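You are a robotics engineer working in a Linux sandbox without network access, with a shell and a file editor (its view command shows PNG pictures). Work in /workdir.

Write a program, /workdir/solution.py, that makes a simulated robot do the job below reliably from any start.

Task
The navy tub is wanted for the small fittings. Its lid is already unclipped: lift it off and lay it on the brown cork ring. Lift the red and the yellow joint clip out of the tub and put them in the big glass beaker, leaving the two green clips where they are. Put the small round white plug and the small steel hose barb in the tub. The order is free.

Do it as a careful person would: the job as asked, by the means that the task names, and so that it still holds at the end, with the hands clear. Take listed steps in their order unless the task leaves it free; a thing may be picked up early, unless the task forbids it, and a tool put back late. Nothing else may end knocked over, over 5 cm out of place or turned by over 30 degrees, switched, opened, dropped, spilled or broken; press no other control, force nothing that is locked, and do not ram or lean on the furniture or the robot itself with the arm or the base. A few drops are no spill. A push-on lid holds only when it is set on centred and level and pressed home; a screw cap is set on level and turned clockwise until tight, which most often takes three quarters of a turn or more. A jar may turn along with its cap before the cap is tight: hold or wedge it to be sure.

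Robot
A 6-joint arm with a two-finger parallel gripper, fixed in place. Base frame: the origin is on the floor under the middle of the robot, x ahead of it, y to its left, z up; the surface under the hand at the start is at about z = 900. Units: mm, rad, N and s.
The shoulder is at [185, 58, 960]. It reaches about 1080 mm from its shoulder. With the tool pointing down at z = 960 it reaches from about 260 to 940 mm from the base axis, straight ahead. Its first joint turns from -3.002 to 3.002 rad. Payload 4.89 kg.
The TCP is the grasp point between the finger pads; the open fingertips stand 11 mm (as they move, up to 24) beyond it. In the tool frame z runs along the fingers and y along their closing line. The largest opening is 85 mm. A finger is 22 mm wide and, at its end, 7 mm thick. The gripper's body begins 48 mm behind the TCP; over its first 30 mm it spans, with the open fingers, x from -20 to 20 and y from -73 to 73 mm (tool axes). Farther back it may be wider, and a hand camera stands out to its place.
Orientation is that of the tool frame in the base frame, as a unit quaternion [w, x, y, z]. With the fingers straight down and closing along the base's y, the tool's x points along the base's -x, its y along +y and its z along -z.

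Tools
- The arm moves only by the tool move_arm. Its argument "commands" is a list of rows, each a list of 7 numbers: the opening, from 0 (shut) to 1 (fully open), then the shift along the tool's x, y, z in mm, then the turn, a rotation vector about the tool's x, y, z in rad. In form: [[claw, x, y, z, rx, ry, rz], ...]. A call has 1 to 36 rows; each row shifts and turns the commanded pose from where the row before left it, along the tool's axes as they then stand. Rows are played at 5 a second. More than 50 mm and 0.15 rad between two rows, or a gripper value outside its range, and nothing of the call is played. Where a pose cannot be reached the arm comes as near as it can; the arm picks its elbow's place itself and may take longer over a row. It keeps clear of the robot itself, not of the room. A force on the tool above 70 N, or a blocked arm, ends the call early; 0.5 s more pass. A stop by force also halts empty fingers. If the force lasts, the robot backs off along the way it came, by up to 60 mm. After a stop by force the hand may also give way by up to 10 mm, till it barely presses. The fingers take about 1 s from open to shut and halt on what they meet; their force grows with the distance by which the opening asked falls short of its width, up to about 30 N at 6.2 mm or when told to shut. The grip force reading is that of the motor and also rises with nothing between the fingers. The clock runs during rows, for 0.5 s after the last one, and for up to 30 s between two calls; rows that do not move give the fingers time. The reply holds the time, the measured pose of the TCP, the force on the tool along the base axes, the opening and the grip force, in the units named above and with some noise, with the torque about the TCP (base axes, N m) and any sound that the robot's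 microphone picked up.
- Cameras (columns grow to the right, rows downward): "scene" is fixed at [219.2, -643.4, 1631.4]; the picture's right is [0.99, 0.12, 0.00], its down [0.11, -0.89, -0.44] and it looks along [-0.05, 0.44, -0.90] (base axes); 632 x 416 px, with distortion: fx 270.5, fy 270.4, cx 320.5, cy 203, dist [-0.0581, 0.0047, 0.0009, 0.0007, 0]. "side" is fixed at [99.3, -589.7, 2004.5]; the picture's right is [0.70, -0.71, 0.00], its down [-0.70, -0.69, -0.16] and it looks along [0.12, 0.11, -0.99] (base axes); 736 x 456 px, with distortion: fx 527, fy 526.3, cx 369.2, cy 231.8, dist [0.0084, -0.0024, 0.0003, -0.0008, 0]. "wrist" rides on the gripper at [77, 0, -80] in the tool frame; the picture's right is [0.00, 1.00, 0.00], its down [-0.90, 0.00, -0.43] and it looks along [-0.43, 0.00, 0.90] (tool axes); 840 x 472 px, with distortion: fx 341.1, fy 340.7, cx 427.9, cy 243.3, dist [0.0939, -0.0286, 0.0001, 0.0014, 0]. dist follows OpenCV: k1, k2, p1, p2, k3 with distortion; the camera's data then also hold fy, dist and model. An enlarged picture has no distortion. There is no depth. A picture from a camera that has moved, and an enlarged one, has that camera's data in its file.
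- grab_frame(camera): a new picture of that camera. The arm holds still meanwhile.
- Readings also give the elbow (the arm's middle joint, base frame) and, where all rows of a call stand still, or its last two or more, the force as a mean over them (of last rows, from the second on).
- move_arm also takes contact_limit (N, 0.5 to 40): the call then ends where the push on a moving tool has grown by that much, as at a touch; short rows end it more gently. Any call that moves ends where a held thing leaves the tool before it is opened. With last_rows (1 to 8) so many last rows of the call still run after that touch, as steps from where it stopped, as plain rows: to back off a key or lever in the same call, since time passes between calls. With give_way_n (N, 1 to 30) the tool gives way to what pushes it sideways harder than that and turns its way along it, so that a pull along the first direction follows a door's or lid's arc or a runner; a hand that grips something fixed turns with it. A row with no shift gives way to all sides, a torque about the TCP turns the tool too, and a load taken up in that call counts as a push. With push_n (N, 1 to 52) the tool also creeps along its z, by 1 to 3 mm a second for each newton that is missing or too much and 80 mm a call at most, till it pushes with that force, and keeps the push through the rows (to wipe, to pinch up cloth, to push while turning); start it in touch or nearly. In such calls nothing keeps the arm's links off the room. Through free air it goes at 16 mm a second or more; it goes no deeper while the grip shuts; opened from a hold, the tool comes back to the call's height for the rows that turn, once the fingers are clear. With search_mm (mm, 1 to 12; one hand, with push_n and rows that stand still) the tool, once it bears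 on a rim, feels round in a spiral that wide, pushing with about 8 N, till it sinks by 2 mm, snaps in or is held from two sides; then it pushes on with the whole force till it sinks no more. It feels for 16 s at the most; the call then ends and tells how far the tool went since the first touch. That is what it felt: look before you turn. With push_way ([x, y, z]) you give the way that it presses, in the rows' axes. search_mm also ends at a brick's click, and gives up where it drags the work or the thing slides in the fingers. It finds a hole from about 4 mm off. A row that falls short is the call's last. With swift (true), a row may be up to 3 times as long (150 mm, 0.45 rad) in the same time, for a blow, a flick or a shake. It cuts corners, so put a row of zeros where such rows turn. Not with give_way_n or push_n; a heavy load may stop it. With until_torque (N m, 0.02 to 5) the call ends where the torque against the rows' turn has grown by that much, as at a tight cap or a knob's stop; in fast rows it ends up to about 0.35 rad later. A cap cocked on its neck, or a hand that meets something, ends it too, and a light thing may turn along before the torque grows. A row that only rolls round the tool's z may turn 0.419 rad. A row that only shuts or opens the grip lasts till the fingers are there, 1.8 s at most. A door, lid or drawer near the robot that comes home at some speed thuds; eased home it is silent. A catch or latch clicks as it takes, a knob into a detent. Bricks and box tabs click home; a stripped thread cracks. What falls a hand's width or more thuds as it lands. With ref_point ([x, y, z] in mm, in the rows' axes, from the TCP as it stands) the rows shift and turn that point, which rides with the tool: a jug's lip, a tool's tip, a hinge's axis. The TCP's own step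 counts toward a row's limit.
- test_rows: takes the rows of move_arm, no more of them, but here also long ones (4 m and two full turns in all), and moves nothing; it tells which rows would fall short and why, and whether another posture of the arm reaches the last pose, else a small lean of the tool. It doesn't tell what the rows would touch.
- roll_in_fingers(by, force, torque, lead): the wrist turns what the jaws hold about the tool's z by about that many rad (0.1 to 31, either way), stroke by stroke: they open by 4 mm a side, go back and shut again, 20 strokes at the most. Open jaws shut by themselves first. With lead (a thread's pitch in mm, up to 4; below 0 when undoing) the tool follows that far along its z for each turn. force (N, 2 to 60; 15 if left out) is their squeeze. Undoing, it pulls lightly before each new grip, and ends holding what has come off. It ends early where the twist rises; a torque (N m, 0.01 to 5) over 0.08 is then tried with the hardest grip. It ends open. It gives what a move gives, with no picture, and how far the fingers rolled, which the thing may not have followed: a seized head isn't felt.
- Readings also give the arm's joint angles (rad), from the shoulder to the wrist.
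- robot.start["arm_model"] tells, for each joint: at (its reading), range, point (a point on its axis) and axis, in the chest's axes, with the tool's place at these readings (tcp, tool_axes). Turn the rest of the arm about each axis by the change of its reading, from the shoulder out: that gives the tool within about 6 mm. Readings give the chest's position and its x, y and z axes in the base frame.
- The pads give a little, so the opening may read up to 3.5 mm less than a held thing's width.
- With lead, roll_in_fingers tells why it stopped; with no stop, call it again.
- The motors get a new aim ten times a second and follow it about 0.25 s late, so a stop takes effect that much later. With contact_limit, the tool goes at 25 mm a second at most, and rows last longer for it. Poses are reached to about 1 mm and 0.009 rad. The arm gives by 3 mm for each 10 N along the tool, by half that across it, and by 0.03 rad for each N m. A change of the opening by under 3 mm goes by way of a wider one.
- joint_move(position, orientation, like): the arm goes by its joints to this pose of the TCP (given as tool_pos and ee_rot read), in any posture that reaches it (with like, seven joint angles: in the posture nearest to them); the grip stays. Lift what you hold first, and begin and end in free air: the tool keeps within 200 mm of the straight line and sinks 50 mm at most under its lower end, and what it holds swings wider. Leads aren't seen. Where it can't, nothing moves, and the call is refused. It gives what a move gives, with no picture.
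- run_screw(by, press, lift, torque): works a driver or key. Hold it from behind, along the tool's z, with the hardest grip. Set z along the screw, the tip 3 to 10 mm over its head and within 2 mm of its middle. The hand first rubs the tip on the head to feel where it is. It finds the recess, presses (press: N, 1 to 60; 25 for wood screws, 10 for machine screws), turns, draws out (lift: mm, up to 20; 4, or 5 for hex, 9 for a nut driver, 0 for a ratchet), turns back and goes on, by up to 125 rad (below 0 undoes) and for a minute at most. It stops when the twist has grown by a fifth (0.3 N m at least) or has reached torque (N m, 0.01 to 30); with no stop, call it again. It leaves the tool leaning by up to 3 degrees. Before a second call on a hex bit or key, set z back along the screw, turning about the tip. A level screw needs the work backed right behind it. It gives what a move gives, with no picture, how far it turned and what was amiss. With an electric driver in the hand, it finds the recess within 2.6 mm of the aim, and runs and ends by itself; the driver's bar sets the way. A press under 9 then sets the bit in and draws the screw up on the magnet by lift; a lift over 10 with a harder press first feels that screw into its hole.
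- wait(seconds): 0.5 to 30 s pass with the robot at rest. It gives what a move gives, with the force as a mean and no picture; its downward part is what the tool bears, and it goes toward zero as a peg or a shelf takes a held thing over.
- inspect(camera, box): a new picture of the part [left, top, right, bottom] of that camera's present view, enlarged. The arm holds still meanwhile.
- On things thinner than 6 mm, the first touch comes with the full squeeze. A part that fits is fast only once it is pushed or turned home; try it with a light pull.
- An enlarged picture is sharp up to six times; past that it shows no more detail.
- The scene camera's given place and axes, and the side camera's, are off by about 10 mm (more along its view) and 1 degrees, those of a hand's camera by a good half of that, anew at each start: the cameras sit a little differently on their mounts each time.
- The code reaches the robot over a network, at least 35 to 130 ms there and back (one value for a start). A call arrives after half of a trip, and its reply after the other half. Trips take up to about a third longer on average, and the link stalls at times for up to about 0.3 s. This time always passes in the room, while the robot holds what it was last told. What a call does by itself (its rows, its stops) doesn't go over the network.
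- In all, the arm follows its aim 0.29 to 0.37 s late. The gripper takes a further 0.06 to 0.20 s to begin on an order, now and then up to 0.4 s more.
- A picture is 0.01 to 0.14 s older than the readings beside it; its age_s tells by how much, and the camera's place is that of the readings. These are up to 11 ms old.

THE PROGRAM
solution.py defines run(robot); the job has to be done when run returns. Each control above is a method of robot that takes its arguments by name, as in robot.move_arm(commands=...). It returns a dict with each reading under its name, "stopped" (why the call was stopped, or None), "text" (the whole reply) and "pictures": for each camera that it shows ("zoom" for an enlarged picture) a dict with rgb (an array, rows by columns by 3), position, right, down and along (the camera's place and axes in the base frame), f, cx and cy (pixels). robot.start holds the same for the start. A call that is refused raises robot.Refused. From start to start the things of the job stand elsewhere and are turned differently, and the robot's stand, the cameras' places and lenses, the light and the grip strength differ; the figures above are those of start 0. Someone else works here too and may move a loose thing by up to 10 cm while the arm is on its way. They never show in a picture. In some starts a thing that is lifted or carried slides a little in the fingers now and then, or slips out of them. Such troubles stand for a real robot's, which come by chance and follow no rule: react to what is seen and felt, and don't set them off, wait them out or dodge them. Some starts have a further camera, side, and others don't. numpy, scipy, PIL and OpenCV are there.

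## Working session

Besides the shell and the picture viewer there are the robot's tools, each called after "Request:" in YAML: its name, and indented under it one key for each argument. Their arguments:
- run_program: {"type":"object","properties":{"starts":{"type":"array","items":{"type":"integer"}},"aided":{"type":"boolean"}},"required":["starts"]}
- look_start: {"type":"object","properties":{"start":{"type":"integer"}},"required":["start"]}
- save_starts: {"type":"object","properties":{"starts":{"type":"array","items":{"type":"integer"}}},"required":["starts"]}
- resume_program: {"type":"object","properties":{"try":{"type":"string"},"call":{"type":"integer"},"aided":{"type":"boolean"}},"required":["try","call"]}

Start 0 reads:
clock: 0.0
tool_pos: [343.8, -296.7, 1303.6]
ee_rot: [0.0, 0.0, 1.0, 0.0]
ft_force: [0.7, -1.1, -0.2]
ft_torque: [0.02, 0.0, -0.01]
grip_width: 85.1
gripper_force: 0.1
joint angles: [-1.14, -0.159, 0.0, 1.292, 1.134, 1.571, -1.14]
elbow: [39.6, 63.2, 1379.4]
chest position: [-0.0, -0.0, 960.2]
chest axes: [[1.0, 0.0002, 0.0], [-0.0002, 1.0, 0.0], [0.0, 0.0, 1.0]]
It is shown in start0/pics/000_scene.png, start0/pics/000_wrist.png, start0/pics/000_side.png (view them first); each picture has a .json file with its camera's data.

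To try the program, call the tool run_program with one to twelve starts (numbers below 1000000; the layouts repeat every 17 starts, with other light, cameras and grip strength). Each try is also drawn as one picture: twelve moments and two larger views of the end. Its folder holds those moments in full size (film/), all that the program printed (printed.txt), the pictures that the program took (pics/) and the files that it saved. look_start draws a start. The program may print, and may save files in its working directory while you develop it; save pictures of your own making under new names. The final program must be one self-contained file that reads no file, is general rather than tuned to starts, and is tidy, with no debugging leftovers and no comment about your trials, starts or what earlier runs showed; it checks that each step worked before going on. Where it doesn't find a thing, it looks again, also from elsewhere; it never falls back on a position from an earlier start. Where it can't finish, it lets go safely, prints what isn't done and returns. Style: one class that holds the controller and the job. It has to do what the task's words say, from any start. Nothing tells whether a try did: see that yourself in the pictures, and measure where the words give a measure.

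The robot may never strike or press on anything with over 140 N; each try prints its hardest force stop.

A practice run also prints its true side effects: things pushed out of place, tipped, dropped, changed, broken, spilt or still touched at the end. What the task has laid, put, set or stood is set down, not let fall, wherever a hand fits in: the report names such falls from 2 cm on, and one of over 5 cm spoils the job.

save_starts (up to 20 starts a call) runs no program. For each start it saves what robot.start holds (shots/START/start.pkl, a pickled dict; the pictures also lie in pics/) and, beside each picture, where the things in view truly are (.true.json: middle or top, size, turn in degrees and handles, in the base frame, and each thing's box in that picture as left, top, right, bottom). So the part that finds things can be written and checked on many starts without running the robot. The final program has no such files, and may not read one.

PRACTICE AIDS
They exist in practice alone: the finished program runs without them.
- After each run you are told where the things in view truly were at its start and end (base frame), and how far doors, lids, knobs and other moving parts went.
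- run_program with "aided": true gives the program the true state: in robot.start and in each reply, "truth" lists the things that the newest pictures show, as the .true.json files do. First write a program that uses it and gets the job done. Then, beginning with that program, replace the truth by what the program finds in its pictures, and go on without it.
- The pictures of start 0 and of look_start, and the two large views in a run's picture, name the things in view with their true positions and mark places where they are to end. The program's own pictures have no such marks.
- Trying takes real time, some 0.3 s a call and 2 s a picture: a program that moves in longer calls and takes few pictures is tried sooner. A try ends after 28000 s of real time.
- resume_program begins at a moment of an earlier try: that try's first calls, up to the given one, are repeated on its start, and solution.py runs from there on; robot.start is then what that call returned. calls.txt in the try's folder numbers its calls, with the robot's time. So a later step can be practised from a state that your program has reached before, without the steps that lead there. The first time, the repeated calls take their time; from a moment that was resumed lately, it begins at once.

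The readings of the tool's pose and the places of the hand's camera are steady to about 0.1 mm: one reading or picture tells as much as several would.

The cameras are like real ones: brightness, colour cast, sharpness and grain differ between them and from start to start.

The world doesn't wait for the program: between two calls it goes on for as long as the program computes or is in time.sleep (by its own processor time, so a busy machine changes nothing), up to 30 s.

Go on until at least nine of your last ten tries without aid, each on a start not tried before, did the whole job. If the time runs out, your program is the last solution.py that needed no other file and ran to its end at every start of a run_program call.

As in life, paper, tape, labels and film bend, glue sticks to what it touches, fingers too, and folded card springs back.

```bash
cd /workdir; ls -laR . | head -50; cat start0/pics/*.json; nproc; free -g; python3 -c "import cv2, scipy, numpy; print(cv2.__version__, scipy.__version__, numpy.__version__)"; pip list 2>/dev/null
```

```text
.:
total 16
drwxr-xr-x  4 agent agent 4096 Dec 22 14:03 .
drwxr-xr-x 22 root  root  4096 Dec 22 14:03 ..
drwxr-xr-x  2 agent agent 4096 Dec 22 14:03 pics
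drwxr-xr-x  3 agent agent 4096 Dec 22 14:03 start0

./pics:
total 8
drwxr-xr-x 2 agent agent 4096 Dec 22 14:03 .
drwxr-xr-x 4 agent agent 4096 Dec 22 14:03 ..

./start0:
total 12
drwxr-xr-x 3 agent agent 4096 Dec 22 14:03 .
drwxr-xr-x 4 agent agent 4096 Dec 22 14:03 ..
drwxr-xr-x 2 agent agent 4096 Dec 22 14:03 pics

./start0/pics:
total 1244
drwxr-xr-x 2 agent agent   4096 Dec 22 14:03 .
drwxr-xr-x 3 agent agent   4096 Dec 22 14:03 ..
-rw-r--r-- 1 agent agent    274 Jan  1  1970 000_scene.json
-rw-r--r-- 1 agent agent 355238 Jan  1  1970 000_scene.png
-rw-r--r-- 1 agent agent    275 Jan  1  1970 000_side.json
-rw-r--r-- 1 agent agent 446954 Jan  1  1970 000_side.png
-rw-r--r-- 1 agent agent    273 Jan  1  1970 000_wrist.json
-rw-r--r-- 1 agent agent 446009 Jan  1  1970 000_wrist.png
{"position": [219.2, -643.4, 1631.4], "right": [0.9922, 0.1247, 0.0], "down": [0.1119, -0.8907, -0.4406], "along": [-0.0549, 0.4372, -0.8977], "f": 270.5, "cx": 320.5, "cy": 203.0, "fy": 270.4, "dist": [-0.0581, 0.0047, 0.0009, 0.0007, 0], "model": "radial", "age_s": 0.097}{"position": [99.3, -589.7, 2004.5], "right": [0.7029, -0.7113, 0.0], "down": [-0.7017, -0.6935, -0.1635], "along": [0.1163, 0.1149, -0.9865], "f": 527.0, "cx": 369.2, "cy": 231.8, "fy": 526.3, "dist": [0.0084, -0.0024, 0.0003, -0.0008, 0], "model": "radial", "age_s": 0.113}{"position": [266.4, -297.1, 1383.8], "right": [-0.0006, 1.0, -0.0013], "down": [0.9025, 0.001, 0.4308], "along": [0.4308, -0.0009, -0.9025], "f": 341.1, "cx": 427.9, "cy": 243.3, "fy": 340.7, "dist": [0.0939, -0.0286, 0.0001, 0.0014, 0], "model": "radial", "age_s": 0.033}2
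               total        used        free      shared  buff/cache   available
Mem:               3           0           3           0           0           3
Swap:              0           0           0
4.12.0 1.16.1 2.3.5
```

View /workdir/start0/pics/000_scene.png

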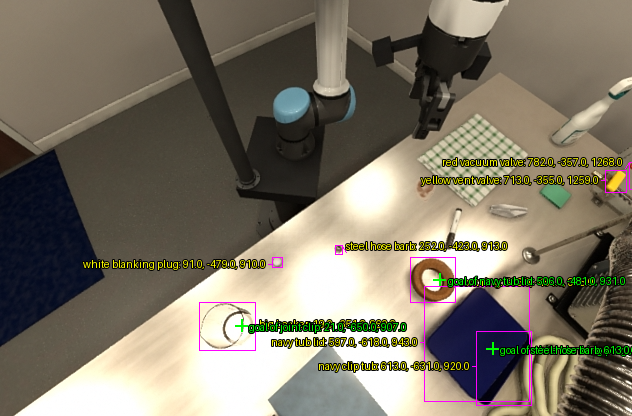

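View /workdir/start0/pics/000_wrist.png

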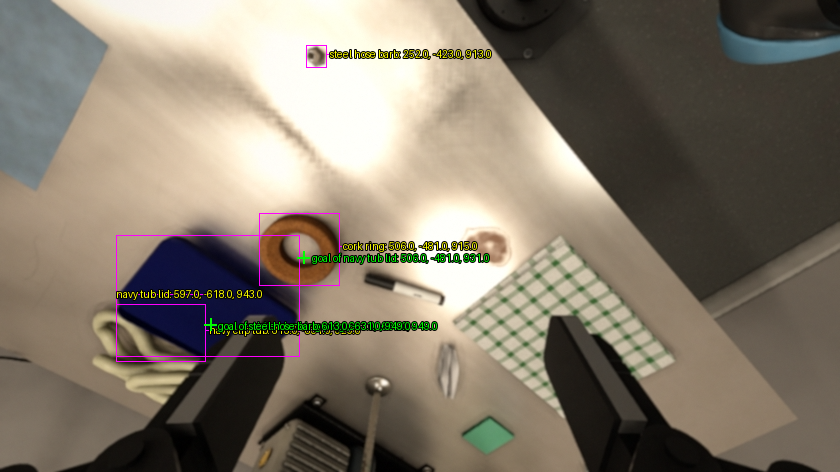

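View /workdir/start0/pics/000_side.png

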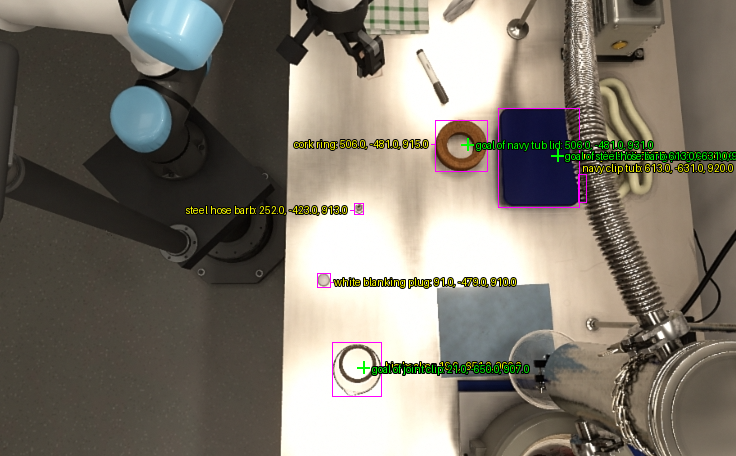

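Request:
save_starts:
  starts: [0,1,2,3,4,5,6,7,8,9,10,11,12,13,14,15,16]

```text
shots/0: start.pkl, pics/000_scene.true.json, pics/000_wrist.true.json, pics/000_side.true.json
shots/1: start.pkl, pics/000_scene.true.json, pics/000_wrist.true.json, pics/000_side.true.json
shots/2: start.pkl, pics/000_scene.true.json, pics/000_wrist.true.json, pics/000_side.true.json
shots/3: start.pkl, pics/000_scene.true.json, pics/000_wrist.true.json, pics/000_side.true.json
shots/4: start.pkl, pics/000_scene.true.json, pics/000_wrist.true.json, pics/000_side.true.json
shots/5: start.pkl, pics/000_scene.true.json, pics/000_wrist.true.json, pics/000_side.true.json
shots/6: start.pkl, pics/000_scene.true.json, pics/000_wrist.true.json, pics/000_side.true.json
shots/7: start.pkl, pics/000_scene.true.json, pics/000_wrist.true.json, pics/000_side.true.json
shots/8: start.pkl, pics/000_scene.true.json, pics/000_wrist.true.json, pics/000_side.true.json
shots/9: start.pkl, pics/000_scene.true.json, pics/000_wrist.true.json, pics/000_side.true.json
shots/10: start.pkl, pics/000_scene.true.json, pics/000_wrist.true.json, pics/000_side.true.json
shots/11: start.pkl, pics/000_scene.true.json, pics/000_wrist.true.json, pics/000_side.true.json
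shots/12: start.pkl, pics/000_scene.true.json, pics/000_wrist.true.json, pics/000_side.true.json
shots/13: start.pkl, pics/000_scene.true.json, pics/000_wrist.true.json, pics/000_side.true.json
shots/14: start.pkl, pics/000_scene.true.json, pics/000_wrist.true.json, pics/000_side.true.json
shots/15: start.pkl, pics/000_scene.true.json, pics/000_wrist.true.json, pics/000_side.true.json
shots/16: start.pkl, pics/000_scene.true.json, pics/000_wrist.true.json, pics/000_side.true.json
```

```bash
cd /workdir; ls -R shots/0; cat shots/0/pics/*.true.json; python3 -c "
import pickle
s=pickle.load(open('shots/0/start.pkl','rb'))
for k,v in s.items():
    if k=='pictures':
        for c,p in v.items(): print(c,{a:(b if a!='rgb' else b.shape) for a,b in p.items()})
    else: print(k,v)
"
```

```text
shots/0:
pics
start.pkl

shots/0/pics:
000_scene.json
000_scene.png
000_scene.true.json
000_side.json
000_side.png
000_side.true.json
000_wrist.json
000_wrist.png
000_wrist.true.json
{"time_s": 0.0, "things": [{"name": "navy tub lid", "centre": [597.0, -618.0, 943.0], "size": [211.0, 156.0, 6.0], "yaw": -135.0, "tilt": 0, "foot_top_z": [940.0, 946.0], "box": [424, 286, 529, 401]}, {"name": "cork ring", "centre": [506.0, -481.0, 915.0], "size": [112.0, 112.0, 30.0], "yaw": -70.0, "tilt": 0, "foot_top_z": [900.0, 930.0], "box": [410, 257, 455, 302]}, {"name": "big beaker", "centre": [19.0, -651.0, 960.0], "size": [94.0, 89.0, 120.0], "yaw": 29.0, "tilt": 0, "foot_top_z": [900.0, 1020.0], "box": [199, 302, 255, 350]}, {"name": "white blanking plug", "centre": [91.0, -479.0, 910.0], "size": [27.0, 27.0, 20.0], "yaw": -92.0, "tilt": 0, "foot_top_z": [900.0, 920.0], "box": [272, 257, 282, 267]}, {"name": "navy clip tub", "centre": [613.0, -631.0, 920.0], "size": [207.0, 152.0, 40.0], "yaw":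 -132.0, "tilt": 0, "foot_top_z": [900.0, 940.0], "box": [476, 331, 531, 405]}, {"name": "steel hose barb", "centre": [252.0, -423.0, 913.0], "size": [21.0, 18.0, 26.0], "yaw": -101.0, "tilt": 0, "foot_top_z": [900.0, 926.0], "box": [335, 245, 342, 254]}, {"name": "yellow vent valve", "centre": [713.0, -355.0, 1259.0], "handles": [[701.0, -366.0, 1260.0]], "moves": "turns", "axis": [0.0, 0.0, 1.0], "pivot": [723.0, -344.0, 1247.0], "now": 0.0, "shut_open": [0.0, 90.0], "box": [605, 170, 626, 192]}, {"name": "red vacuum valve", "centre": [782.0, -357.0, 1268.0], "handles": [[764.0, -340.0, 1269.0]], "moves": "turns", "axis": [0.0, 0.0, 1.0], "pivot": [806.0, -382.0, 1256.0], "now": 0.0, "shut_open": [0.0, 90.0], "box": [629, 162, 658, 189]}]}{"time_s": 0.0, "things": [{"name": "navy tub lid", "centre": [597.0, -618.0, 943.0], "size": [211.0, 156.0, 6.0], "yaw": -135.0, "tilt": 0, "foot_top_z": [940.0, 946.0], "box": [498, 108, 579, 207]}, {"name": "cork ring", "centre": [506.0, -481.0, 915.0], "size": [112.0, 112.0, 30.0], "yaw": -70.0, "tilt": 0, "foot_top_z": [900.0, 930.0], "box": [435, 120, 487, 171]}, {"name": "big beaker", "centre": [19.0, -651.0, 960.0], "size": [94.0, 89.0, 120.0], "yaw": 29.0, "tilt": 0, "foot_top_z": [900.0, 1020.0], "box": [332, 342, 381, 396]}, {"name": "white blanking plug", "centre": [91.0, -479.0, 910.0], "size": [27.0, 27.0, 20.0], "yaw": -92.0, "tilt": 0, "foot_top_z": [900.0, 920.0], "box": [317, 273, 330, 287]}, {"name": "navy clip tub", "centre": [613.0, -631.0, 920.0], "size": [207.0, 152.0, 40.0], "yaw": -132.0, "tilt": 0, "foot_top_z": [900.0, 940.0], "box": [578, 174, 586, 202]}, {"name": "steel hose barb", "centre": [252.0, -423.0, 913.0], "size": [21.0, 18.0, 26.0], "yaw": -101.0, "tilt": 0, "foot_top_z": [900.0, 926.0], "box": [354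, 203, 363, 214]}, {"name": "yellow vent valve", "centre": [713.0, -355.0, 1259.0], "handles": [[701.0, -366.0, 1260.0]], "moves": "turns", "axis": [0.0, 0.0, 1.0], "pivot": [723.0, -344.0, 1247.0], "now": 0.0, "shut_open": [0.0, 90.0]}, {"name": "red vacuum valve", "centre": [782.0, -357.0, 1268.0], "handles": [[764.0, -340.0, 1269.0]], "moves": "turns", "axis": [0.0, 0.0, 1.0], "pivot": [806.0, -382.0, 1256.0], "now": 0.0, "shut_open": [0.0, 90.0]}]}{"time_s": 0.0, "things": [{"name": "navy tub lid", "centre": [597.0, -618.0, 943.0], "size": [211.0, 156.0, 6.0], "yaw": -135.0, "tilt": 0, "foot_top_z": [940.0, 946.0], "box": [116, 235, 299, 356]}, {"name": "cork ring", "centre": [506.0, -481.0, 915.0], "size": [112.0, 112.0, 30.0], "yaw": -70.0, "tilt": 0, "foot_top_z": [900.0, 930.0], "box": [259, 213, 339, 285]}, {"name": "big beaker", "centre": [19.0, -651.0, 960.0], "size": [94.0, 89.0, 120.0], "yaw": 29.0, "tilt": 0, "foot_top_z": [900.0, 1020.0]}, {"name": "white blanking plug", "centre": [91.0, -479.0, 910.0], "size": [27.0, 27.0, 20.0], "yaw": -92.0, "tilt": 0, "foot_top_z": [900.0, 920.0]}, {"name": "navy clip tub", "centre": [613.0, -631.0, 920.0], "size": [207.0, 152.0, 40.0], "yaw": -132.0, "tilt": 0, "foot_top_z": [900.0, 940.0], "box": [116, 304, 205, 361]}, {"name": "steel hose barb", "centre": [252.0, -423.0, 913.0], "size": [21.0, 18.0, 26.0], "yaw": -101.0, "tilt": 0, "foot_top_z": [900.0, 926.0], "box": [306, 45, 326, 67]}, {"name": "yellow vent valve", "centre": [713.0, -355.0, 1259.0], "handles": [[701.0, -366.0, 1260.0]], "moves": "turns", "axis": [0.0, 0.0, 1.0], "pivot": [723.0, -344.0, 1247.0], "now": 0.0, "shut_open": [0.0, 90.0]}, {"name": "red vacuum valve", "centre": [782.0, -357.0, 1268.0], "handles": [[764.0, -340.0, 1269.0]], "moves": "turns",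 "axis": [0.0, 0.0, 1.0], "pivot": [806.0, -382.0, 1256.0], "now": 0.0, "shut_open": [0.0, 90.0]}]}stopped None
text clock: 0.0
tool_pos: [343.8, -296.7, 1303.6]
ee_rot: [0.0, 0.0, 1.0, 0.0]
ft_force: [0.7, -1.1, -0.2]
ft_torque: [0.02, 0.0, -0.01]
grip_width: 85.1
gripper_force: 0.1
joint angles: [-1.14, -0.159, 0.0, 1.292, 1.134, 1.571, -1.14]
elbow: [39.6, 63.2, 1379.4]
chest position: [-0.0, -0.0, 960.2]
chest axes: [[1.0, 0.0002, 0.0], [-0.0002, 1.0, 0.0], [0.0, 0.0, 1.0]]
clock 0.0
tool_pos [343.8, -296.7, 1303.6]
ee_rot [0.0, 0.0, 1.0, 0.0]
ft_force [0.7, -1.1, -0.2]
ft_torque [0.02, 0.0, -0.01]
grip_width 85.1
gripper_force 0.1
joint angles [-1.14, -0.159, 0.0, 1.292, 1.134, 1.571, -1.14]
elbow [39.6, 63.2, 1379.4]
chest position [-0.0, -0.0, 960.2]
chest axes [[1.0, 0.0002, 0.0], [-0.0002, 1.0, 0.0], [0.0, 0.0, 1.0]]
scene {'position': array([ 219.2, -643.4, 1631.4]), 'right': array([0.9922, 0.1247, 0.    ]), 'down': array([ 0.1119, -0.8907, -0.4406]), 'along': array([-0.0549,  0.4372, -0.8977]), 'f': 270.5, 'cx': 320.5, 'cy': 203.0, 'fy': 270.4, 'dist': array([-0.0581,  0.0047,  0.0009,  0.0007,  0.    ]), 'model': 'radial', 'age_s': 0.097, 'rgb': (416, 632, 3)}
wrist {'position': array([ 266.4, -297.1, 1383.8]), 'right': array([-6.0e-04,  1.0e+00, -1.3e-03]), 'down': array([0.9025, 0.001 , 0.4308]), 'along': array([ 4.308e-01, -9.000e-04, -9.025e-01]), 'f': 341.1, 'cx': 427.9, 'cy': 243.3, 'fy': 340.7, 'dist': array([ 0.0939, -0.0286,  0.0001,  0.0014,  0.    ]), 'model': 'radial', 'age_s': 0.033, 'rgb': (472, 840, 3)}
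side {'position': array([  99.3, -589.7, 2004.5]), 'right': array([ 0.7029, -0.7113,  0.    ]), 'down': array([-0.7017, -0.6935, -0.1635]), 'along': array([ 0.1163,  0.1149, -0.9865]), 'f': 527.0, 'cx': 369.2, 'cy': 231.8, 'fy': 526.3, 'dist': array([ 0.0084, -0.0024,  0.0003, -0.0008,  0.    ]), 'model': 'radial', 'age_s': 0.113, 'rgb': (456, 736, 3)}
arm_model {'at': [-1.1397, -0.1583, 0.0, 1.29207, 1.13359, 1.5708, -1.13987], 'range': [[-2.96706, 2.96706], [-1.65806, 1.95477], [0.0, 0.0], [0.03491, 2.86234], [-1.15192, 4.76475], [-2.96706, 2.96706], [-3.05433, 3.05433]], 'point': [[60.0, 0.0, 0.0], [185.4, 57.7, 0.0], [185.4, 57.7, 0.0], [38.4, 63.8, 419.7], [186.8, -258.8, 585.6], [302.1, -205.8, 585.6], [343.9, -296.6, 485.6]], 'axis': [[0.0, 0.0, 1.0], [0.9085, 0.4179, 0.0], [0.0, 0.0, 0.0], [0.9085, 0.4179, 0.0], [-0.9085, -0.4179, 0.0], [-0.4179, 0.9085, 0.0], [0.0, 0.0, -1.0]], 'slides': [False, False, False, False, False, False, False], 'tcp': [343.9, -296.6, 343.6], 'tool_axes': [[-1.0, -0.0002, 0.0], [-0.0002, 1.0, 0.0], [0.0, 0.0, -1.0]]}
```

```bash
cd /workdir; mkdir -p dev; cat > dev/summ.py <<'E'
import pickle, json, numpy as np, glob, cv2
for i in range(17):
    s=pickle.load(open(f'shots/{i}/start.pkl','rb'))
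    print('==',i,s['tool_pos'],s['ee_rot'],s['joint angles'],s['chest position'], s['arm_model']['point'][1])
    for c,p in s['pictures'].items(): print('   ',c,p['position'],p['along'],p['f'],p['rgb'].shape, p['model'])
    seen={}
    for f in glob.glob(f'shots/{i}/pics/*.true.json'):
        for t in json.load(open(f))['things']:
            seen.setdefault(t['name'],t)
            if 'box' in t: seen[t['name']].setdefault('in',[]).append(f.split('_')[1].split('.')[0])
    for n in sorted(seen):
        t=seen[n]; print('     ',n,t['centre'],t.get('size'),t.get('yaw'),t.get('tilt'),t.get('foot_top_z'),t.get('in'))
E
python3 dev/summ.py
```

```text
== 0 [343.8, -296.7, 1303.6] [0.0, 0.0, 1.0, 0.0] [-1.14, -0.159, 0.0, 1.292, 1.134, 1.571, -1.14] [-0.0, -0.0, 960.2] [185.4, 57.7, 0.0]
    scene [ 219.2 -643.4 1631.4] [-0.0549  0.4372 -0.8977] 270.5 (416, 632, 3) radial
    wrist [ 266.4 -297.1 1383.8] [ 4.308e-01 -9.000e-04 -9.025e-01] 341.1 (472, 840, 3) radial
    side [  99.3 -589.7 2004.5] [ 0.1163  0.1149 -0.9865] 527.0 (456, 736, 3) radial
      big beaker [19.0, -651.0, 960.0] [94.0, 89.0, 120.0] 29.0 0 [900.0, 1020.0] ['side', 'scene']
      cork ring [506.0, -481.0, 915.0] [112.0, 112.0, 30.0] -70.0 0 [900.0, 930.0] ['wrist', 'side', 'scene']
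      navy clip tub [613.0, -631.0, 920.0] [207.0, 152.0, 40.0] -132.0 0 [900.0, 940.0] ['wrist', 'side', 'scene']
      navy tub lid [597.0, -618.0, 943.0] [211.0, 156.0, 6.0] -135.0 0 [940.0, 946.0] ['wrist', 'side', 'scene']
      red vacuum valve [782.0, -357.0, 1268.0] None None None None ['scene']
      steel hose barb [252.0, -423.0, 913.0] [21.0, 18.0, 26.0] -101.0 0 [900.0, 926.0] ['wrist', 'side', 'scene']
      white blanking plug [91.0, -479.0, 910.0] [27.0, 27.0, 20.0] -92.0 0 [900.0, 920.0] ['side', 'scene']
      yellow vent valve [713.0, -355.0, 1259.0] None None None None ['scene']
== 1 [75.5, -500.6, 1211.0] [0.0, 0.0, 1.0, 0.0] [-1.812, -0.009, 0.0, 1.405, 1.396, 1.571, -1.812] [-0.0, 0.0, 960.2] [194.0, -32.8, 0.0]
    scene [ 220.7 -495.3 1620.9] [ 0.031   0.1883 -0.9816] 316.3 (416, 632, 3) radial
    wrist [  -1.4 -499.7 1291.4] [ 4.294e-01  4.000e-04 -9.031e-01] 341.1 (472, 840, 3) radial
    side [ 317.9 -304.7 1972.3] [ 0.0172 -0.1357 -0.9906] 613.2 (456, 736, 3) radial
      big beaker [133.0, -523.0, 960.0] [94.0, 89.0, 120.0] -43.0 0 [900.0, 1020.0] ['wrist', 'side', 'scene']
      blue shop towel [237.0, -771.0, 900.0] None None None None ['wrist', 'side', 'scene']
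      cork ring [463.0, -418.0, 915.0] [112.0, 112.0, 30.0] 54.0 0 [900.0, 930.0] ['wrist', 'side', 'scene']
      navy clip tub [578.0, -596.0, 920.0] [207.0, 152.0, 40.0] -132.0 0 [900.0, 940.0] ['wrist', 'scene']
      navy tub lid [561.0, -582.0, 943.0] [211.0, 156.0, 6.0] -135.0 0 [940.0, 946.0] ['wrist', 'side', 'scene']
      receiving flask [229.0, -856.0, 1059.0] [138.0, 131.0, 164.0] -135.0 0 [977.0, 1141.0] ['wrist', 'side', 'scene']
      steel hose barb [270.0, -409.0, 913.0] [21.0, 18.0, 26.0] 71.0 0 [900.0, 926.0] ['wrist', 'side', 'scene']
      white blanking plug [371.0, -243.0, 910.0] [27.0, 27.0, 20.0] 172.0 0 [900.0, 920.0] ['side', 'scene']
== 2 [332.6, -199.8, 1316.2] [0.0, 0.0, 1.0, 0.0] [-1.04, -0.312, 0.0, 1.367, 1.054, 1.571, -1.04] [-0.0, -0.0, 960.0] [179.0, 69.9, 0.0]
    scene [ 400.7  488.3 1635.4] [ 0.0479 -0.7702 -0.636 ] 340.3 (416, 632, 3) radial
    wrist [ 255.8 -199.3 1396.3] [ 0.4307 -0.0023 -0.9025] 341.1 (472, 840, 3) radial
    side [ 427.3 -102.3 2021.8] [ 0.0246  0.0585 -0.998 ] 613.2 (456, 736, 3) radial
      big beaker [369.0, -202.0, 960.0] [94.0, 89.0, 120.0] -33.0 0 [900.0, 1020.0] ['wrist', 'side', 'scene']
      cork ring [564.0, -49.0, 915.0] [112.0, 112.0, 30.0] 28.0 0 [900.0, 930.0] ['wrist', 'side', 'scene']
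      hose flange clamp wing nut [695.0, -384.0, 1460.0] None None None None ['scene']
      navy clip tub [830.0, -13.0, 920.0] [207.0, 152.0, 40.0] -87.0 0 [900.0, 940.0] ['wrist', 'scene']
      navy tub lid [809.0, -15.0, 943.0] [211.0, 156.0, 6.0] -90.0 0 [940.0, 946.0] ['wrist', 'side', 'scene']
      steel hose barb [328.0, -104.0, 913.0] [21.0, 18.0, 26.0] -112.0 0 [900.0, 926.0] ['wrist', 'side', 'scene']
      white blanking plug [360.0, -17.0, 910.0] [27.0, 27.0, 20.0] 51.0 0 [900.0, 920.0] ['wrist', 'side', 'scene']
== 3 [443.8, -231.5, 1245.9] [0.0, 0.0, 1.0, 0.0] [-0.846, -0.117, 0.0, 1.414, 1.297, 1.571, -0.846] [0.1, 0.1, 959.9] [163.3, 91.5, 0.0]
    scene [  57.8 -503.1 1632.5] [ 0.5188 -0.2092 -0.8289] 305.5 (416, 632, 3) radial
    wrist [ 367.1 -232.  1326.3] [ 0.4299 -0.0014 -0.9029] 341.1 (472, 840, 3) radial
    side [ -39.9 -500.9 1962. ] [ 0.3499  0.1189 -0.9292] 613.2 (456, 736, 3) radial
      big beaker [128.0, -538.0, 960.0] [94.0, 89.0, 120.0] -33.0 0 [900.0, 1020.0] ['side', 'scene']
      cork ring [333.0, -641.0, 915.0] [112.0, 112.0, 30.0] 18.0 0 [900.0, 930.0] ['wrist', 'side', 'scene']
      lab towel [649.0, -84.0, 903.0] None None None None ['wrist', 'side', 'scene']
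      marker pen [545.0, -361.0, 909.0] [135.0, 20.0, 18.0] -110.0 0 [900.0, 918.0] ['wrist', 'side', 'scene']
      navy clip tub [578.0, -667.0, 920.0] [207.0, 152.0, 40.0] -132.0 0 [900.0, 940.0] ['wrist', 'side', 'scene']
      navy tub lid [561.0, -653.0, 943.0] [211.0, 156.0, 6.0] -135.0 0 [940.0, 946.0] ['wrist', 'side', 'scene']
      red vacuum valve [747.0, -393.0, 1268.0] None None None None ['scene']
      steel hose barb [396.0, -386.0, 913.0] [21.0, 18.0, 26.0] -44.0 0 [900.0, 926.0] ['wrist', 'side', 'scene']
      used paper wipe [723.0, -285.0, 911.0] None None None None ['wrist', 'side', 'scene']
      white blanking plug [221.0, -292.0, 910.0] [27.0, 27.0, 20.0] -75.0 0 [900.0, 920.0] ['side', 'scene']
      yellow vent valve [677.0, -390.0, 1259.0] None None None None ['scene']
== 4 [216.1, -322.2, 1292.2] [0.0, 0.0, 1.0, 0.0] [-1.504, -0.291, 0.0, 1.422, 1.131, 1.571, -1.504] [0.0, -0.1, 960.0] [197.7, 9.2, 0.0]
    scene [  56.1 -646.5 1631.6] [ 0.4056  0.2344 -0.8835] 348.7 (416, 632, 3) radial
    wrist [ 139.4 -321.9 1372.7] [ 4.296e-01  8.000e-04 -9.030e-01] 341.1 (472, 840, 3) radial
    side [ 659.7 -454.  1957.2] [-0.3373  0.0658 -0.9391] 496.9 (456, 736, 3) radial
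      big beaker [135.0, -487.0, 960.0] [94.0, 89.0, 120.0] -108.0 0 [900.0, 1020.0] ['wrist', 'side', 'scene']
      cork ring [423.0, -499.0, 915.0] [112.0, 112.0, 30.0] 38.0 0 [900.0, 930.0] ['wrist', 'side', 'scene']
      navy clip tub [613.0, -631.0, 920.0] [207.0, 152.0, 40.0] -132.0 0 [900.0, 940.0] ['wrist', 'side', 'scene']
      navy tub lid [597.0, -618.0, 943.0] [211.0, 156.0, 6.0] -135.0 0 [940.0, 946.0] ['wrist', 'side', 'scene']
      steel hose barb [293.0, -219.0, 913.0] [21.0, 18.0, 26.0] -3.0 0 [900.0, 926.0] ['wrist', 'side', 'scene']
      white blanking plug [277.0, -334.0, 910.0] [27.0, 27.0, 20.0] -177.0 0 [900.0, 920.0] ['wrist', 'side', 'scene']
== 5 [145.3, -484.6, 1262.9] [0.0, 0.0, 1.0, 0.0] [-1.672, 0.002, 0.0, 1.258, 1.26, 1.571, -1.672] [0.0, 0.0, 960.0] [197.3, -14.0, 0.0]
    scene [ 220.9 -503.5 1630.3] [ 0.0584 -0.2313 -0.9711] 285.9 (416, 632, 3) radial
    wrist [  68.2 -485.4 1343.1] [ 4.298e-01 -1.000e-04 -9.029e-01] 341.1 (472, 840, 3) radial
    side [ 114.9 -390.9 2027.9] [ 0.1117  0.035  -0.9931] 526.0 (456, 736, 3) radial
      big beaker [137.0, -647.0, 960.0] [94.0, 89.0, 120.0] -129.0 0 [900.0, 1020.0] ['wrist', 'side', 'scene']
      black joint clamp [241.0, -863.0, 1133.0] None None None None ['side', 'scene']
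      cork ring [346.0, -472.0, 915.0] [112.0, 112.0, 30.0] -156.0 0 [900.0, 930.0] ['wrist', 'side', 'scene']
      joint clamp lock screw [219.0, -873.0, 1134.0] None None None None ['side', 'scene']
      navy clip tub [613.0, -631.0, 920.0] [207.0, 152.0, 40.0] -132.0 0 [900.0, 940.0] ['wrist', 'side', 'scene']
      navy tub lid [597.0, -618.0, 943.0] [211.0, 156.0, 6.0] -135.0 0 [940.0, 946.0] ['wrist', 'side', 'scene']
      steel hose barb [422.0, -248.0, 913.0] [21.0, 18.0, 26.0] 20.0 0 [900.0, 926.0] ['wrist', 'side', 'scene']
      white blanking plug [272.0, -208.0, 910.0] [27.0, 27.0, 20.0] 62.0 0 [900.0, 920.0] ['wrist', 'side', 'scene']
== 6 [396.1, -293.5, 1257.3] [0.0, 0.0, 1.0, 0.0] [-1.023, -0.113, 0.0, 1.382, 1.267, 1.571, -1.023] [0.1, 0.1, 960.0] [177.8, 71.9, 0.0]
    scene [ 219.5 -496.4 1630.4] [-0.0294  0.2393 -0.9705] 281.5 (416, 632, 3) radial
    wrist [ 320.1 -294.1 1337.8] [ 4.305e-01 -9.000e-04 -9.026e-01] 341.1 (472, 840, 3) radial
    side [ 439.2 -514.9 1971.8] [-0.0726  0.0783 -0.9943] 453.7 (456, 736, 3) radial
      big beaker [287.0, -518.0, 960.0] [94.0, 89.0, 120.0] 80.0 0 [900.0, 1020.0] ['wrist', 'side', 'scene']
      cork ring [504.0, -514.0, 915.0] [112.0, 112.0, 30.0] 45.0 0 [900.0, 930.0] ['wrist', 'side', 'scene']
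      marker pen [580.0, -325.0, 909.0] [135.0, 20.0, 18.0] -110.0 0 [900.0, 918.0] ['wrist', 'side', 'scene']
      navy clip tub [613.0, -631.0, 920.0] [207.0, 152.0, 40.0] -132.0 0 [900.0, 940.0] ['wrist', 'side', 'scene']
      navy tub lid [597.0, -618.0, 943.0] [211.0, 156.0, 6.0] -135.0 0 [940.0, 946.0] ['wrist', 'side', 'scene']
      red vacuum valve [782.0, -357.0, 1268.0] None None None None ['side']
      steel hose barb [417.0, -284.0, 913.0] [21.0, 18.0, 26.0] 48.0 0 [900.0, 926.0] ['wrist', 'side', 'scene']
      white blanking plug [351.0, -421.0, 910.0] [27.0, 27.0, 20.0] 23.0 0 [900.0, 920.0] ['wrist', 'side', 'scene']
      yellow vent valve [713.0, -355.0, 1259.0] None None None None ['side']
== 7 [382.2, -66.9, 1340.7] [0.001, 0.0, 1.0, 0.0] [-0.625, -0.302, 0.0, 1.286, 0.986, 1.571, -0.625] [-0.1, 0.1, 960.2] [140.7, 111.9, 0.0]
    scene [  54.1 -645.7 1631.1] [ 0.2739  0.2892 -0.9172] 253.7 (416, 632, 3) radial
    wrist [ 305.1  -67.3 1420.8] [ 0.4308 -0.0012 -0.9024] 341.1 (472, 840, 3) radial
    side [ 171.2 -332.2 2049.4] [ 0.0163 -0.0951 -0.9953] 536.3 (456, 736, 3) radial
      big beaker [-1.0, -597.0, 960.0] [94.0, 89.0, 120.0] -90.0 0 [900.0, 1020.0] ['side', 'scene']
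      cork ring [309.0, -433.0, 915.0] [112.0, 112.0, 30.0] -20.0 0 [900.0, 930.0] ['wrist', 'side', 'scene']
      navy clip tub [613.0, -631.0, 920.0] [207.0, 152.0, 40.0] -132.0 0 [900.0, 940.0] ['wrist', 'side', 'scene']
      navy tub lid [597.0, -618.0, 943.0] [211.0, 156.0, 6.0] -135.0 0 [940.0, 946.0] ['wrist', 'side', 'scene']
      steel hose barb [443.0, -356.0, 913.0] [21.0, 18.0, 26.0] -51.0 0 [900.0, 926.0] ['wrist', 'side', 'scene']
      white blanking plug [405.0, -332.0, 910.0] [27.0, 27.0, 20.0] 24.0 0 [900.0, 920.0] ['wrist', 'side', 'scene']
      yellow vent valve [713.0, -355.0, 1259.0] None None None None ['side', 'scene']
== 8 [305.9, -348.8, 1329.3] [0.0, 0.0, 1.0, 0.0] [-1.276, -0.093, 0.0, 1.162, 1.07, 1.571, -1.276] [0.1, 0.1, 960.0] [192.0, 40.1, 0.0]
    scene [ 396.5 -492.5 1632.3] [-0.2361  0.4949 -0.8362] 300.5 (416, 632, 3) radial
    wrist [ 229.4 -348.  1409.3] [ 4.310e-01  9.000e-04 -9.024e-01] 341.1 (472, 840, 3) radial
    side [ 284.9  141.7 1947.4] [ 0.1752 -0.3552 -0.9182] 613.2 (456, 736, 3) radial
      big beaker [394.0, -299.0, 960.0] [94.0, 89.0, 120.0] 51.0 0 [900.0, 1020.0] ['wrist', 'side', 'scene']
      cork ring [615.0, -186.0, 915.0] [112.0, 112.0, 30.0] -6.0 0 [900.0, 930.0] ['wrist', 'side', 'scene']
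      navy clip tub [830.0, -13.0, 920.0] [207.0, 152.0, 40.0] -87.0 0 [900.0, 940.0] ['wrist', 'side', 'scene']
      navy tub lid [809.0, -15.0, 943.0] [211.0, 156.0, 6.0] -90.0 0 [940.0, 946.0] ['wrist', 'side', 'scene']
      steel hose barb [336.0, -60.0, 913.0] [21.0, 18.0, 26.0] -121.0 0 [900.0, 926.0] ['wrist', 'side', 'scene']
      white blanking plug [512.0, -93.0, 910.0] [27.0, 27.0, 20.0] -20.0 0 [900.0, 920.0] ['wrist', 'side', 'scene']
== 9 [73.9, -468.6, 1211.2] [0.0, 0.0, 1.0, 0.0] [-1.831, -0.086, 0.0, 1.478, 1.393, 1.571, -1.831] [0.1, 0.1, 960.1] [193.3, -35.5, 0.0]
    scene [ 222.1 -647.2 1630.3] [ 0.1384  0.1861 -0.9727] 316.5 (416, 632, 3) radial
    wrist [  -3.3 -469.3 1291.5] [ 4.310e-01 -9.000e-04 -9.024e-01] 341.1 (472, 840, 3) radial
    side [ 132.2 -439.5 2023.2] [ 0.1465 -0.0544 -0.9877] 482.9 (456, 736, 3) radial
      big beaker [140.0, -729.0, 960.0] [94.0, 89.0, 120.0] 124.0 0 [900.0, 1020.0] ['wrist', 'side', 'scene']
      cork ring [416.0, -335.0, 915.0] [112.0, 112.0, 30.0] 177.0 0 [900.0, 930.0] ['wrist', 'side', 'scene']
      navy clip tub [649.0, -667.0, 920.0] [207.0, 152.0, 40.0] -132.0 0 [900.0, 940.0] ['wrist', 'side', 'scene']
      navy tub lid [632.0, -653.0, 943.0] [211.0, 156.0, 6.0] -135.0 0 [940.0, 946.0] ['wrist', 'side', 'scene']
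      steel hose barb [209.0, -346.0, 913.0] [21.0, 18.0, 26.0] -30.0 0 [900.0, 926.0] ['wrist', 'side', 'scene']
      white blanking plug [155.0, -455.0, 910.0] [27.0, 27.0, 20.0] 117.0 0 [900.0, 920.0] ['wrist', 'side', 'scene']
== 10 [369.7, -117.9, 1305.9] [0.0, 0.0, 1.0, 0.0] [-0.78, -0.339, 0.0, 1.412, 1.073, 1.571, -0.78] [0.0, 0.1, 960.0] [157.0, 98.1, 0.0]
    scene [ 399.9 -492.9 1631.7] [-0.0084  0.4748 -0.8801] 276.0 (416, 632, 3) radial
    wrist [ 293.3 -118.1 1386. ] [ 4.300e-01 -8.000e-04 -9.028e-01] 341.1 (472, 840, 3) radial
    side [ 743.8 -280.1 1982.9] [-0.2384  0.19   -0.9524] 500.4 (456, 736, 3) radial
      big beaker [378.0, -226.0, 960.0] [94.0, 89.0, 120.0] 125.0 0 [900.0, 1020.0] ['wrist', 'side', 'scene']
      cork ring [668.0, -33.0, 915.0] [112.0, 112.0, 30.0] -115.0 0 [900.0, 930.0] ['wrist', 'side', 'scene']
      navy clip tub [880.0, 37.0, 920.0] [207.0, 152.0, 40.0] -87.0 0 [900.0, 940.0] ['wrist', 'side', 'scene']
      navy tub lid [859.0, 35.0, 943.0] [211.0, 156.0, 6.0] -90.0 0 [940.0, 946.0] ['wrist', 'side', 'scene']
      steel hose barb [447.0, 19.0, 913.0] [21.0, 18.0, 26.0] -162.0 0 [900.0, 926.0] ['wrist', 'side', 'scene']
      white blanking plug [359.0, -19.0, 910.0] [27.0, 27.0, 20.0] -19.0 0 [900.0, 920.0] ['wrist', 'side', 'scene']
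== 11 [362.3, 138.9, 1340.2] [0.0, 0.0, 1.0, 0.0] [0.017, -0.293, 0.0, 1.283, 0.99, 1.571, 0.017] [0.0, 0.2, 960.1] [57.7, 138.0, 0.0]
    scene [ 400.  -490.1 1633.6] [ 0.0009  0.6503 -0.7597] 286.5 (416, 632, 3) radial
    wrist [ 285.5  138.2 1420.2] [ 0.4301  0.0015 -0.9028] 341.1 (472, 840, 3) radial
    side [ 347.9 -354.4 2025.5] [ 0.0624  0.2285 -0.9715] 612.3 (456, 736, 3) radial
      big beaker [541.0, -398.0, 960.0] [94.0, 89.0, 120.0] -17.0 0 [900.0, 1020.0] ['wrist', 'side', 'scene']
      cork ring [691.0, -214.0, 915.0] [112.0, 112.0, 30.0] 115.0 0 [900.0, 930.0] ['wrist', 'side', 'scene']
      navy clip tub [880.0, -63.0, 920.0] [207.0, 152.0, 40.0] -87.0 0 [900.0, 940.0] ['wrist', 'side', 'scene']
      navy tub lid [859.0, -65.0, 943.0] [211.0, 156.0, 6.0] -90.0 0 [940.0, 946.0] ['wrist', 'side', 'scene']
      steel hose barb [339.0, 36.0, 913.0] [21.0, 18.0, 26.0] 164.0 0 [900.0, 926.0] ['wrist', 'side', 'scene']
      white blanking plug [483.0, -270.0, 910.0] [27.0, 27.0, 20.0] 117.0 0 [900.0, 920.0] ['wrist', 'side', 'scene']
      yellow vent valve [755.0, 203.0, 1259.0] None None None None ['scene']
== 12 [387.0, 25.2, 1305.5] [0.0, 0.0, 1.0, 0.0] [-0.344, -0.347, 0.0, 1.417, 1.07, 1.571, -0.344] [-0.1, -0.1, 960.1] [106.5, 129.9, 0.0]
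    scene [ 396.4  488.2 1636.3] [-0.2397 -0.7818 -0.5756] 275.7 (416, 632, 3) radial
    wrist [ 309.7   24.6 1385.9] [ 4.299e-01  6.000e-04 -9.029e-01] 341.1 (472, 840, 3) radial
    side [ 703.6   72.2 2010.6] [-0.2494 -0.1175 -0.9612] 406.5 (456, 736, 3) radial
      big beaker [401.0, -153.0, 960.0] [94.0, 89.0, 120.0] -50.0 0 [900.0, 1020.0] ['wrist', 'side', 'scene']
      cork ring [581.0, -81.0, 915.0] [112.0, 112.0, 30.0] -88.0 0 [900.0, 930.0] ['wrist', 'side', 'scene']
      navy clip tub [880.0, -13.0, 920.0] [207.0, 152.0, 40.0] -87.0 0 [900.0, 940.0] ['wrist', 'side', 'scene']
      navy tub lid [859.0, -15.0, 943.0] [211.0, 156.0, 6.0] -90.0 0 [940.0, 946.0] ['wrist', 'side', 'scene']
      steel hose barb [358.0, 87.0, 913.0] [21.0, 18.0, 26.0] -178.0 0 [900.0, 926.0] ['wrist', 'side', 'scene']
      white blanking plug [404.0, 19.0, 910.0] [27.0, 27.0, 20.0] -123.0 0 [900.0, 920.0] ['wrist', 'side', 'scene']
      yellow vent valve [755.0, 253.0, 1259.0] None None None None ['side', 'scene']
== 13 [320.4, -343.8, 1265.1] [0.0, 0.0, 1.0, 0.0] [-1.239, -0.145, 0.0, 1.386, 1.243, 1.571, -1.239] [-0.0, -0.1, 959.7] [190.5, 45.0, 0.0]
    scene [  56.1 -645.7 1631.9] [ 0.4086  0.2831 -0.8677] 357.6 (416, 632, 3) radial
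    wrist [ 243.8 -343.3 1345.4] [ 4.305e-01 -7.000e-04 -9.026e-01] 341.1 (472, 840, 3) radial
    side [ 217.4 -650.8 1971.4] [ 0.0312  0.2696 -0.9625] 561.3 (456, 736, 3) radial
      big beaker [92.0, -554.0, 960.0] [94.0, 89.0, 120.0] -36.0 0 [900.0, 1020.0] ['side', 'scene']
      cork ring [383.0, -450.0, 915.0] [112.0, 112.0, 30.0] -132.0 0 [900.0, 930.0] ['wrist', 'side', 'scene']
      marker pen [545.0, -290.0, 909.0] [135.0, 20.0, 18.0] -110.0 0 [900.0, 918.0] ['wrist', 'side', 'scene']
      navy clip tub [578.0, -596.0, 920.0] [207.0, 152.0, 40.0] -132.0 0 [900.0, 940.0] ['wrist', 'side', 'scene']
      navy tub lid [561.0, -582.0, 943.0] [211.0, 156.0, 6.0] -135.0 0 [940.0, 946.0] ['wrist', 'side', 'scene']
      red vacuum valve [747.0, -322.0, 1268.0] None None None None ['side']
      steel hose barb [436.0, -310.0, 913.0] [21.0, 18.0, 26.0] -51.0 0 [900.0, 926.0] ['wrist', 'side', 'scene']
      white blanking plug [336.0, -258.0, 910.0] [27.0, 27.0, 20.0] -137.0 0 [900.0, 920.0] ['wrist', 'side', 'scene']
      yellow vent valve [677.0, -320.0, 1259.0] None None None None ['side', 'scene']
== 14 [330.4, -352.3, 1274.1] [0.0, 0.0, 1.0, 0.0] [-1.223, -0.106, 0.0, 1.33, 1.223, 1.571, -1.222] [-0.0, -0.1, 960.1] [189.7, 47.1, 0.0]
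    scene [ 404.1  490.8 1633.8] [ 0.2664 -0.6102 -0.7461] 276.7 (416, 632, 3) radial
    wrist [ 253.8 -353.1 1354.5] [ 4.305e-01 -6.000e-04 -9.026e-01] 341.1 (472, 840, 3) radial
    side [ 423.4   22.9 2002. ] [ 0.0094 -0.1168 -0.9931] 500.1 (456, 736, 3) radial
      big beaker [401.0, -263.0, 960.0] [94.0, 89.0, 120.0] -14.0 0 [900.0, 1020.0] ['wrist', 'side', 'scene']
      cork ring [713.0, -183.0, 915.0] [112.0, 112.0, 30.0] 178.0 0 [900.0, 930.0] ['wrist', 'side', 'scene']
      navy clip tub [880.0, -13.0, 920.0] [207.0, 152.0, 40.0] -87.0 0 [900.0, 940.0] ['wrist', 'side', 'scene']
      navy tub lid [859.0, -15.0, 943.0] [211.0, 156.0, 6.0] -90.0 0 [940.0, 946.0] ['wrist', 'side', 'scene']
      steel hose barb [560.0, 112.0, 913.0] [21.0, 18.0, 26.0] -54.0 0 [900.0, 926.0] ['wrist', 'side', 'scene']
      white blanking plug [528.0, -313.0, 910.0] [27.0, 27.0, 20.0] 7.0 0 [900.0, 920.0] ['wrist', 'side', 'scene']
== 15 [345.7, -315.8, 1311.5] [0.0, 0.0, 1.0, 0.0] [-1.155, -0.113, 0.0, 1.232, 1.119, 1.571, -1.155] [-0.1, -0.1, 959.9] [186.3, 55.6, 0.0]
    scene [  55.1 -646.3 1631.3] [ 0.339   0.2489 -0.9073] 262.5 (416, 632, 3) radial
    wrist [ 268.5 -316.8 1391.7] [ 4.308e-01  2.000e-04 -9.025e-01] 341.1 (472, 840, 3) radial
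    side [  47.6 -454.7 2021.3] [ 0.1774 -0.0983 -0.9792] 554.9 (456, 736, 3) radial
      big beaker [56.0, -743.0, 960.0] [94.0, 89.0, 120.0] 163.0 0 [900.0, 1020.0] ['side', 'scene']
      cork ring [447.0, -559.0, 915.0] [112.0, 112.0, 30.0] -149.0 0 [900.0, 930.0] ['wrist', 'side', 'scene']
      navy clip tub [578.0, -667.0, 920.0] [207.0, 152.0, 40.0] -132.0 0 [900.0, 940.0] ['wrist', 'side', 'scene']
      navy tub lid [561.0, -653.0, 943.0] [211.0, 156.0, 6.0] -135.0 0 [940.0, 946.0] ['wrist', 'side', 'scene']
      red vacuum valve [747.0, -393.0, 1268.0] None None None None ['scene']
      steel hose barb [373.0, -295.0, 913.0] [21.0, 18.0, 26.0] 139.0 0 [900.0, 926.0] ['wrist', 'side', 'scene']
      white blanking plug [293.0, -474.0, 910.0] [27.0, 27.0, 20.0] -96.0 0 [900.0, 920.0] ['wrist', 'side', 'scene']
      yellow vent valve [677.0, -390.0, 1259.0] None None None None ['side', 'scene']
== 16 [477.8, -266.1, 1248.8] [0.0, 0.0, 1.0, 0.0] [-0.841, -0.002, 0.0, 1.299, 1.297, 1.571, -0.841] [0.1, -0.0, 960.0] [162.9, 92.0, 0.0]
    scene [  53.1 -642.9 1632.1] [ 0.2068  0.4738 -0.856 ] 274.6 (416, 632, 3) radial
    wrist [ 400.2 -265.9 1329.2] [ 4.307e-01  2.000e-04 -9.025e-01] 341.1 (472, 840, 3) radial
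    side [ -23.5 -356.1 2005.6] [ 0.2886 -0.1296 -0.9486] 481.2 (456, 736, 3) radial
      big beaker [55.0, -659.0, 960.0] [94.0, 89.0, 120.0] -26.0 0 [900.0, 1020.0] ['side', 'scene']
      cork ring [390.0, -449.0, 915.0] [112.0, 112.0, 30.0] 61.0 0 [900.0, 930.0] ['wrist', 'side', 'scene']
      marker pen [545.0, -290.0, 909.0] [135.0, 20.0, 18.0] -110.0 0 [900.0, 918.0] ['wrist', 'side', 'scene']
      navy clip tub [578.0, -596.0, 920.0] [207.0, 152.0, 40.0] -132.0 0 [900.0, 940.0] ['wrist', 'side', 'scene']
      navy tub lid [561.0, -582.0, 943.0] [211.0, 156.0, 6.0] -135.0 0 [940.0, 946.0] ['wrist', 'side', 'scene']
      red vacuum valve [747.0, -322.0, 1268.0] None None None None ['side', 'scene']
      steel hose barb [335.0, -191.0, 913.0] [21.0, 18.0, 26.0] -92.0 0 [900.0, 926.0] ['wrist', 'side', 'scene']
      used paper wipe [723.0, -214.0, 911.0] None None None None ['wrist', 'scene']
      white blanking plug [371.0, -322.0, 910.0] [27.0, 27.0, 20.0] 158.0 0 [900.0, 920.0] ['wrist', 'side', 'scene']
      yellow vent valve [677.0, -320.0, 1259.0] None None None None ['side', 'scene']
```

```bash
cd /workdir; cat > dev/mont.py <<'E'
import pickle, numpy as np, cv2, sys
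for g in range(0,17,6):
    rows=[]
    for i in range(g,min(17,g+6)):
        s=pickle.load(open(f'shots/{i}/start.pkl','rb'))
        ims=[]
        for c in ['scene','side','wrist']:
            im=s['pictures'][c]['rgb'][:,:,::-1]
            h=330
            im=cv2.resize(im,(int(im.shape[1]*h/im.shape[0]),h),interpolation=cv2.INTER_AREA)
            cv2.putText(im,f'{i} {c}',(5,20),0,0.7,(0,255,0),2)
            ims.append(im)
        rows.append(np.hstack(ims))
    cv2.imwrite(f'dev/m{g}.png',np.vstack(rows))
E
python3 dev/mont.py
```

```text
(no output)
```

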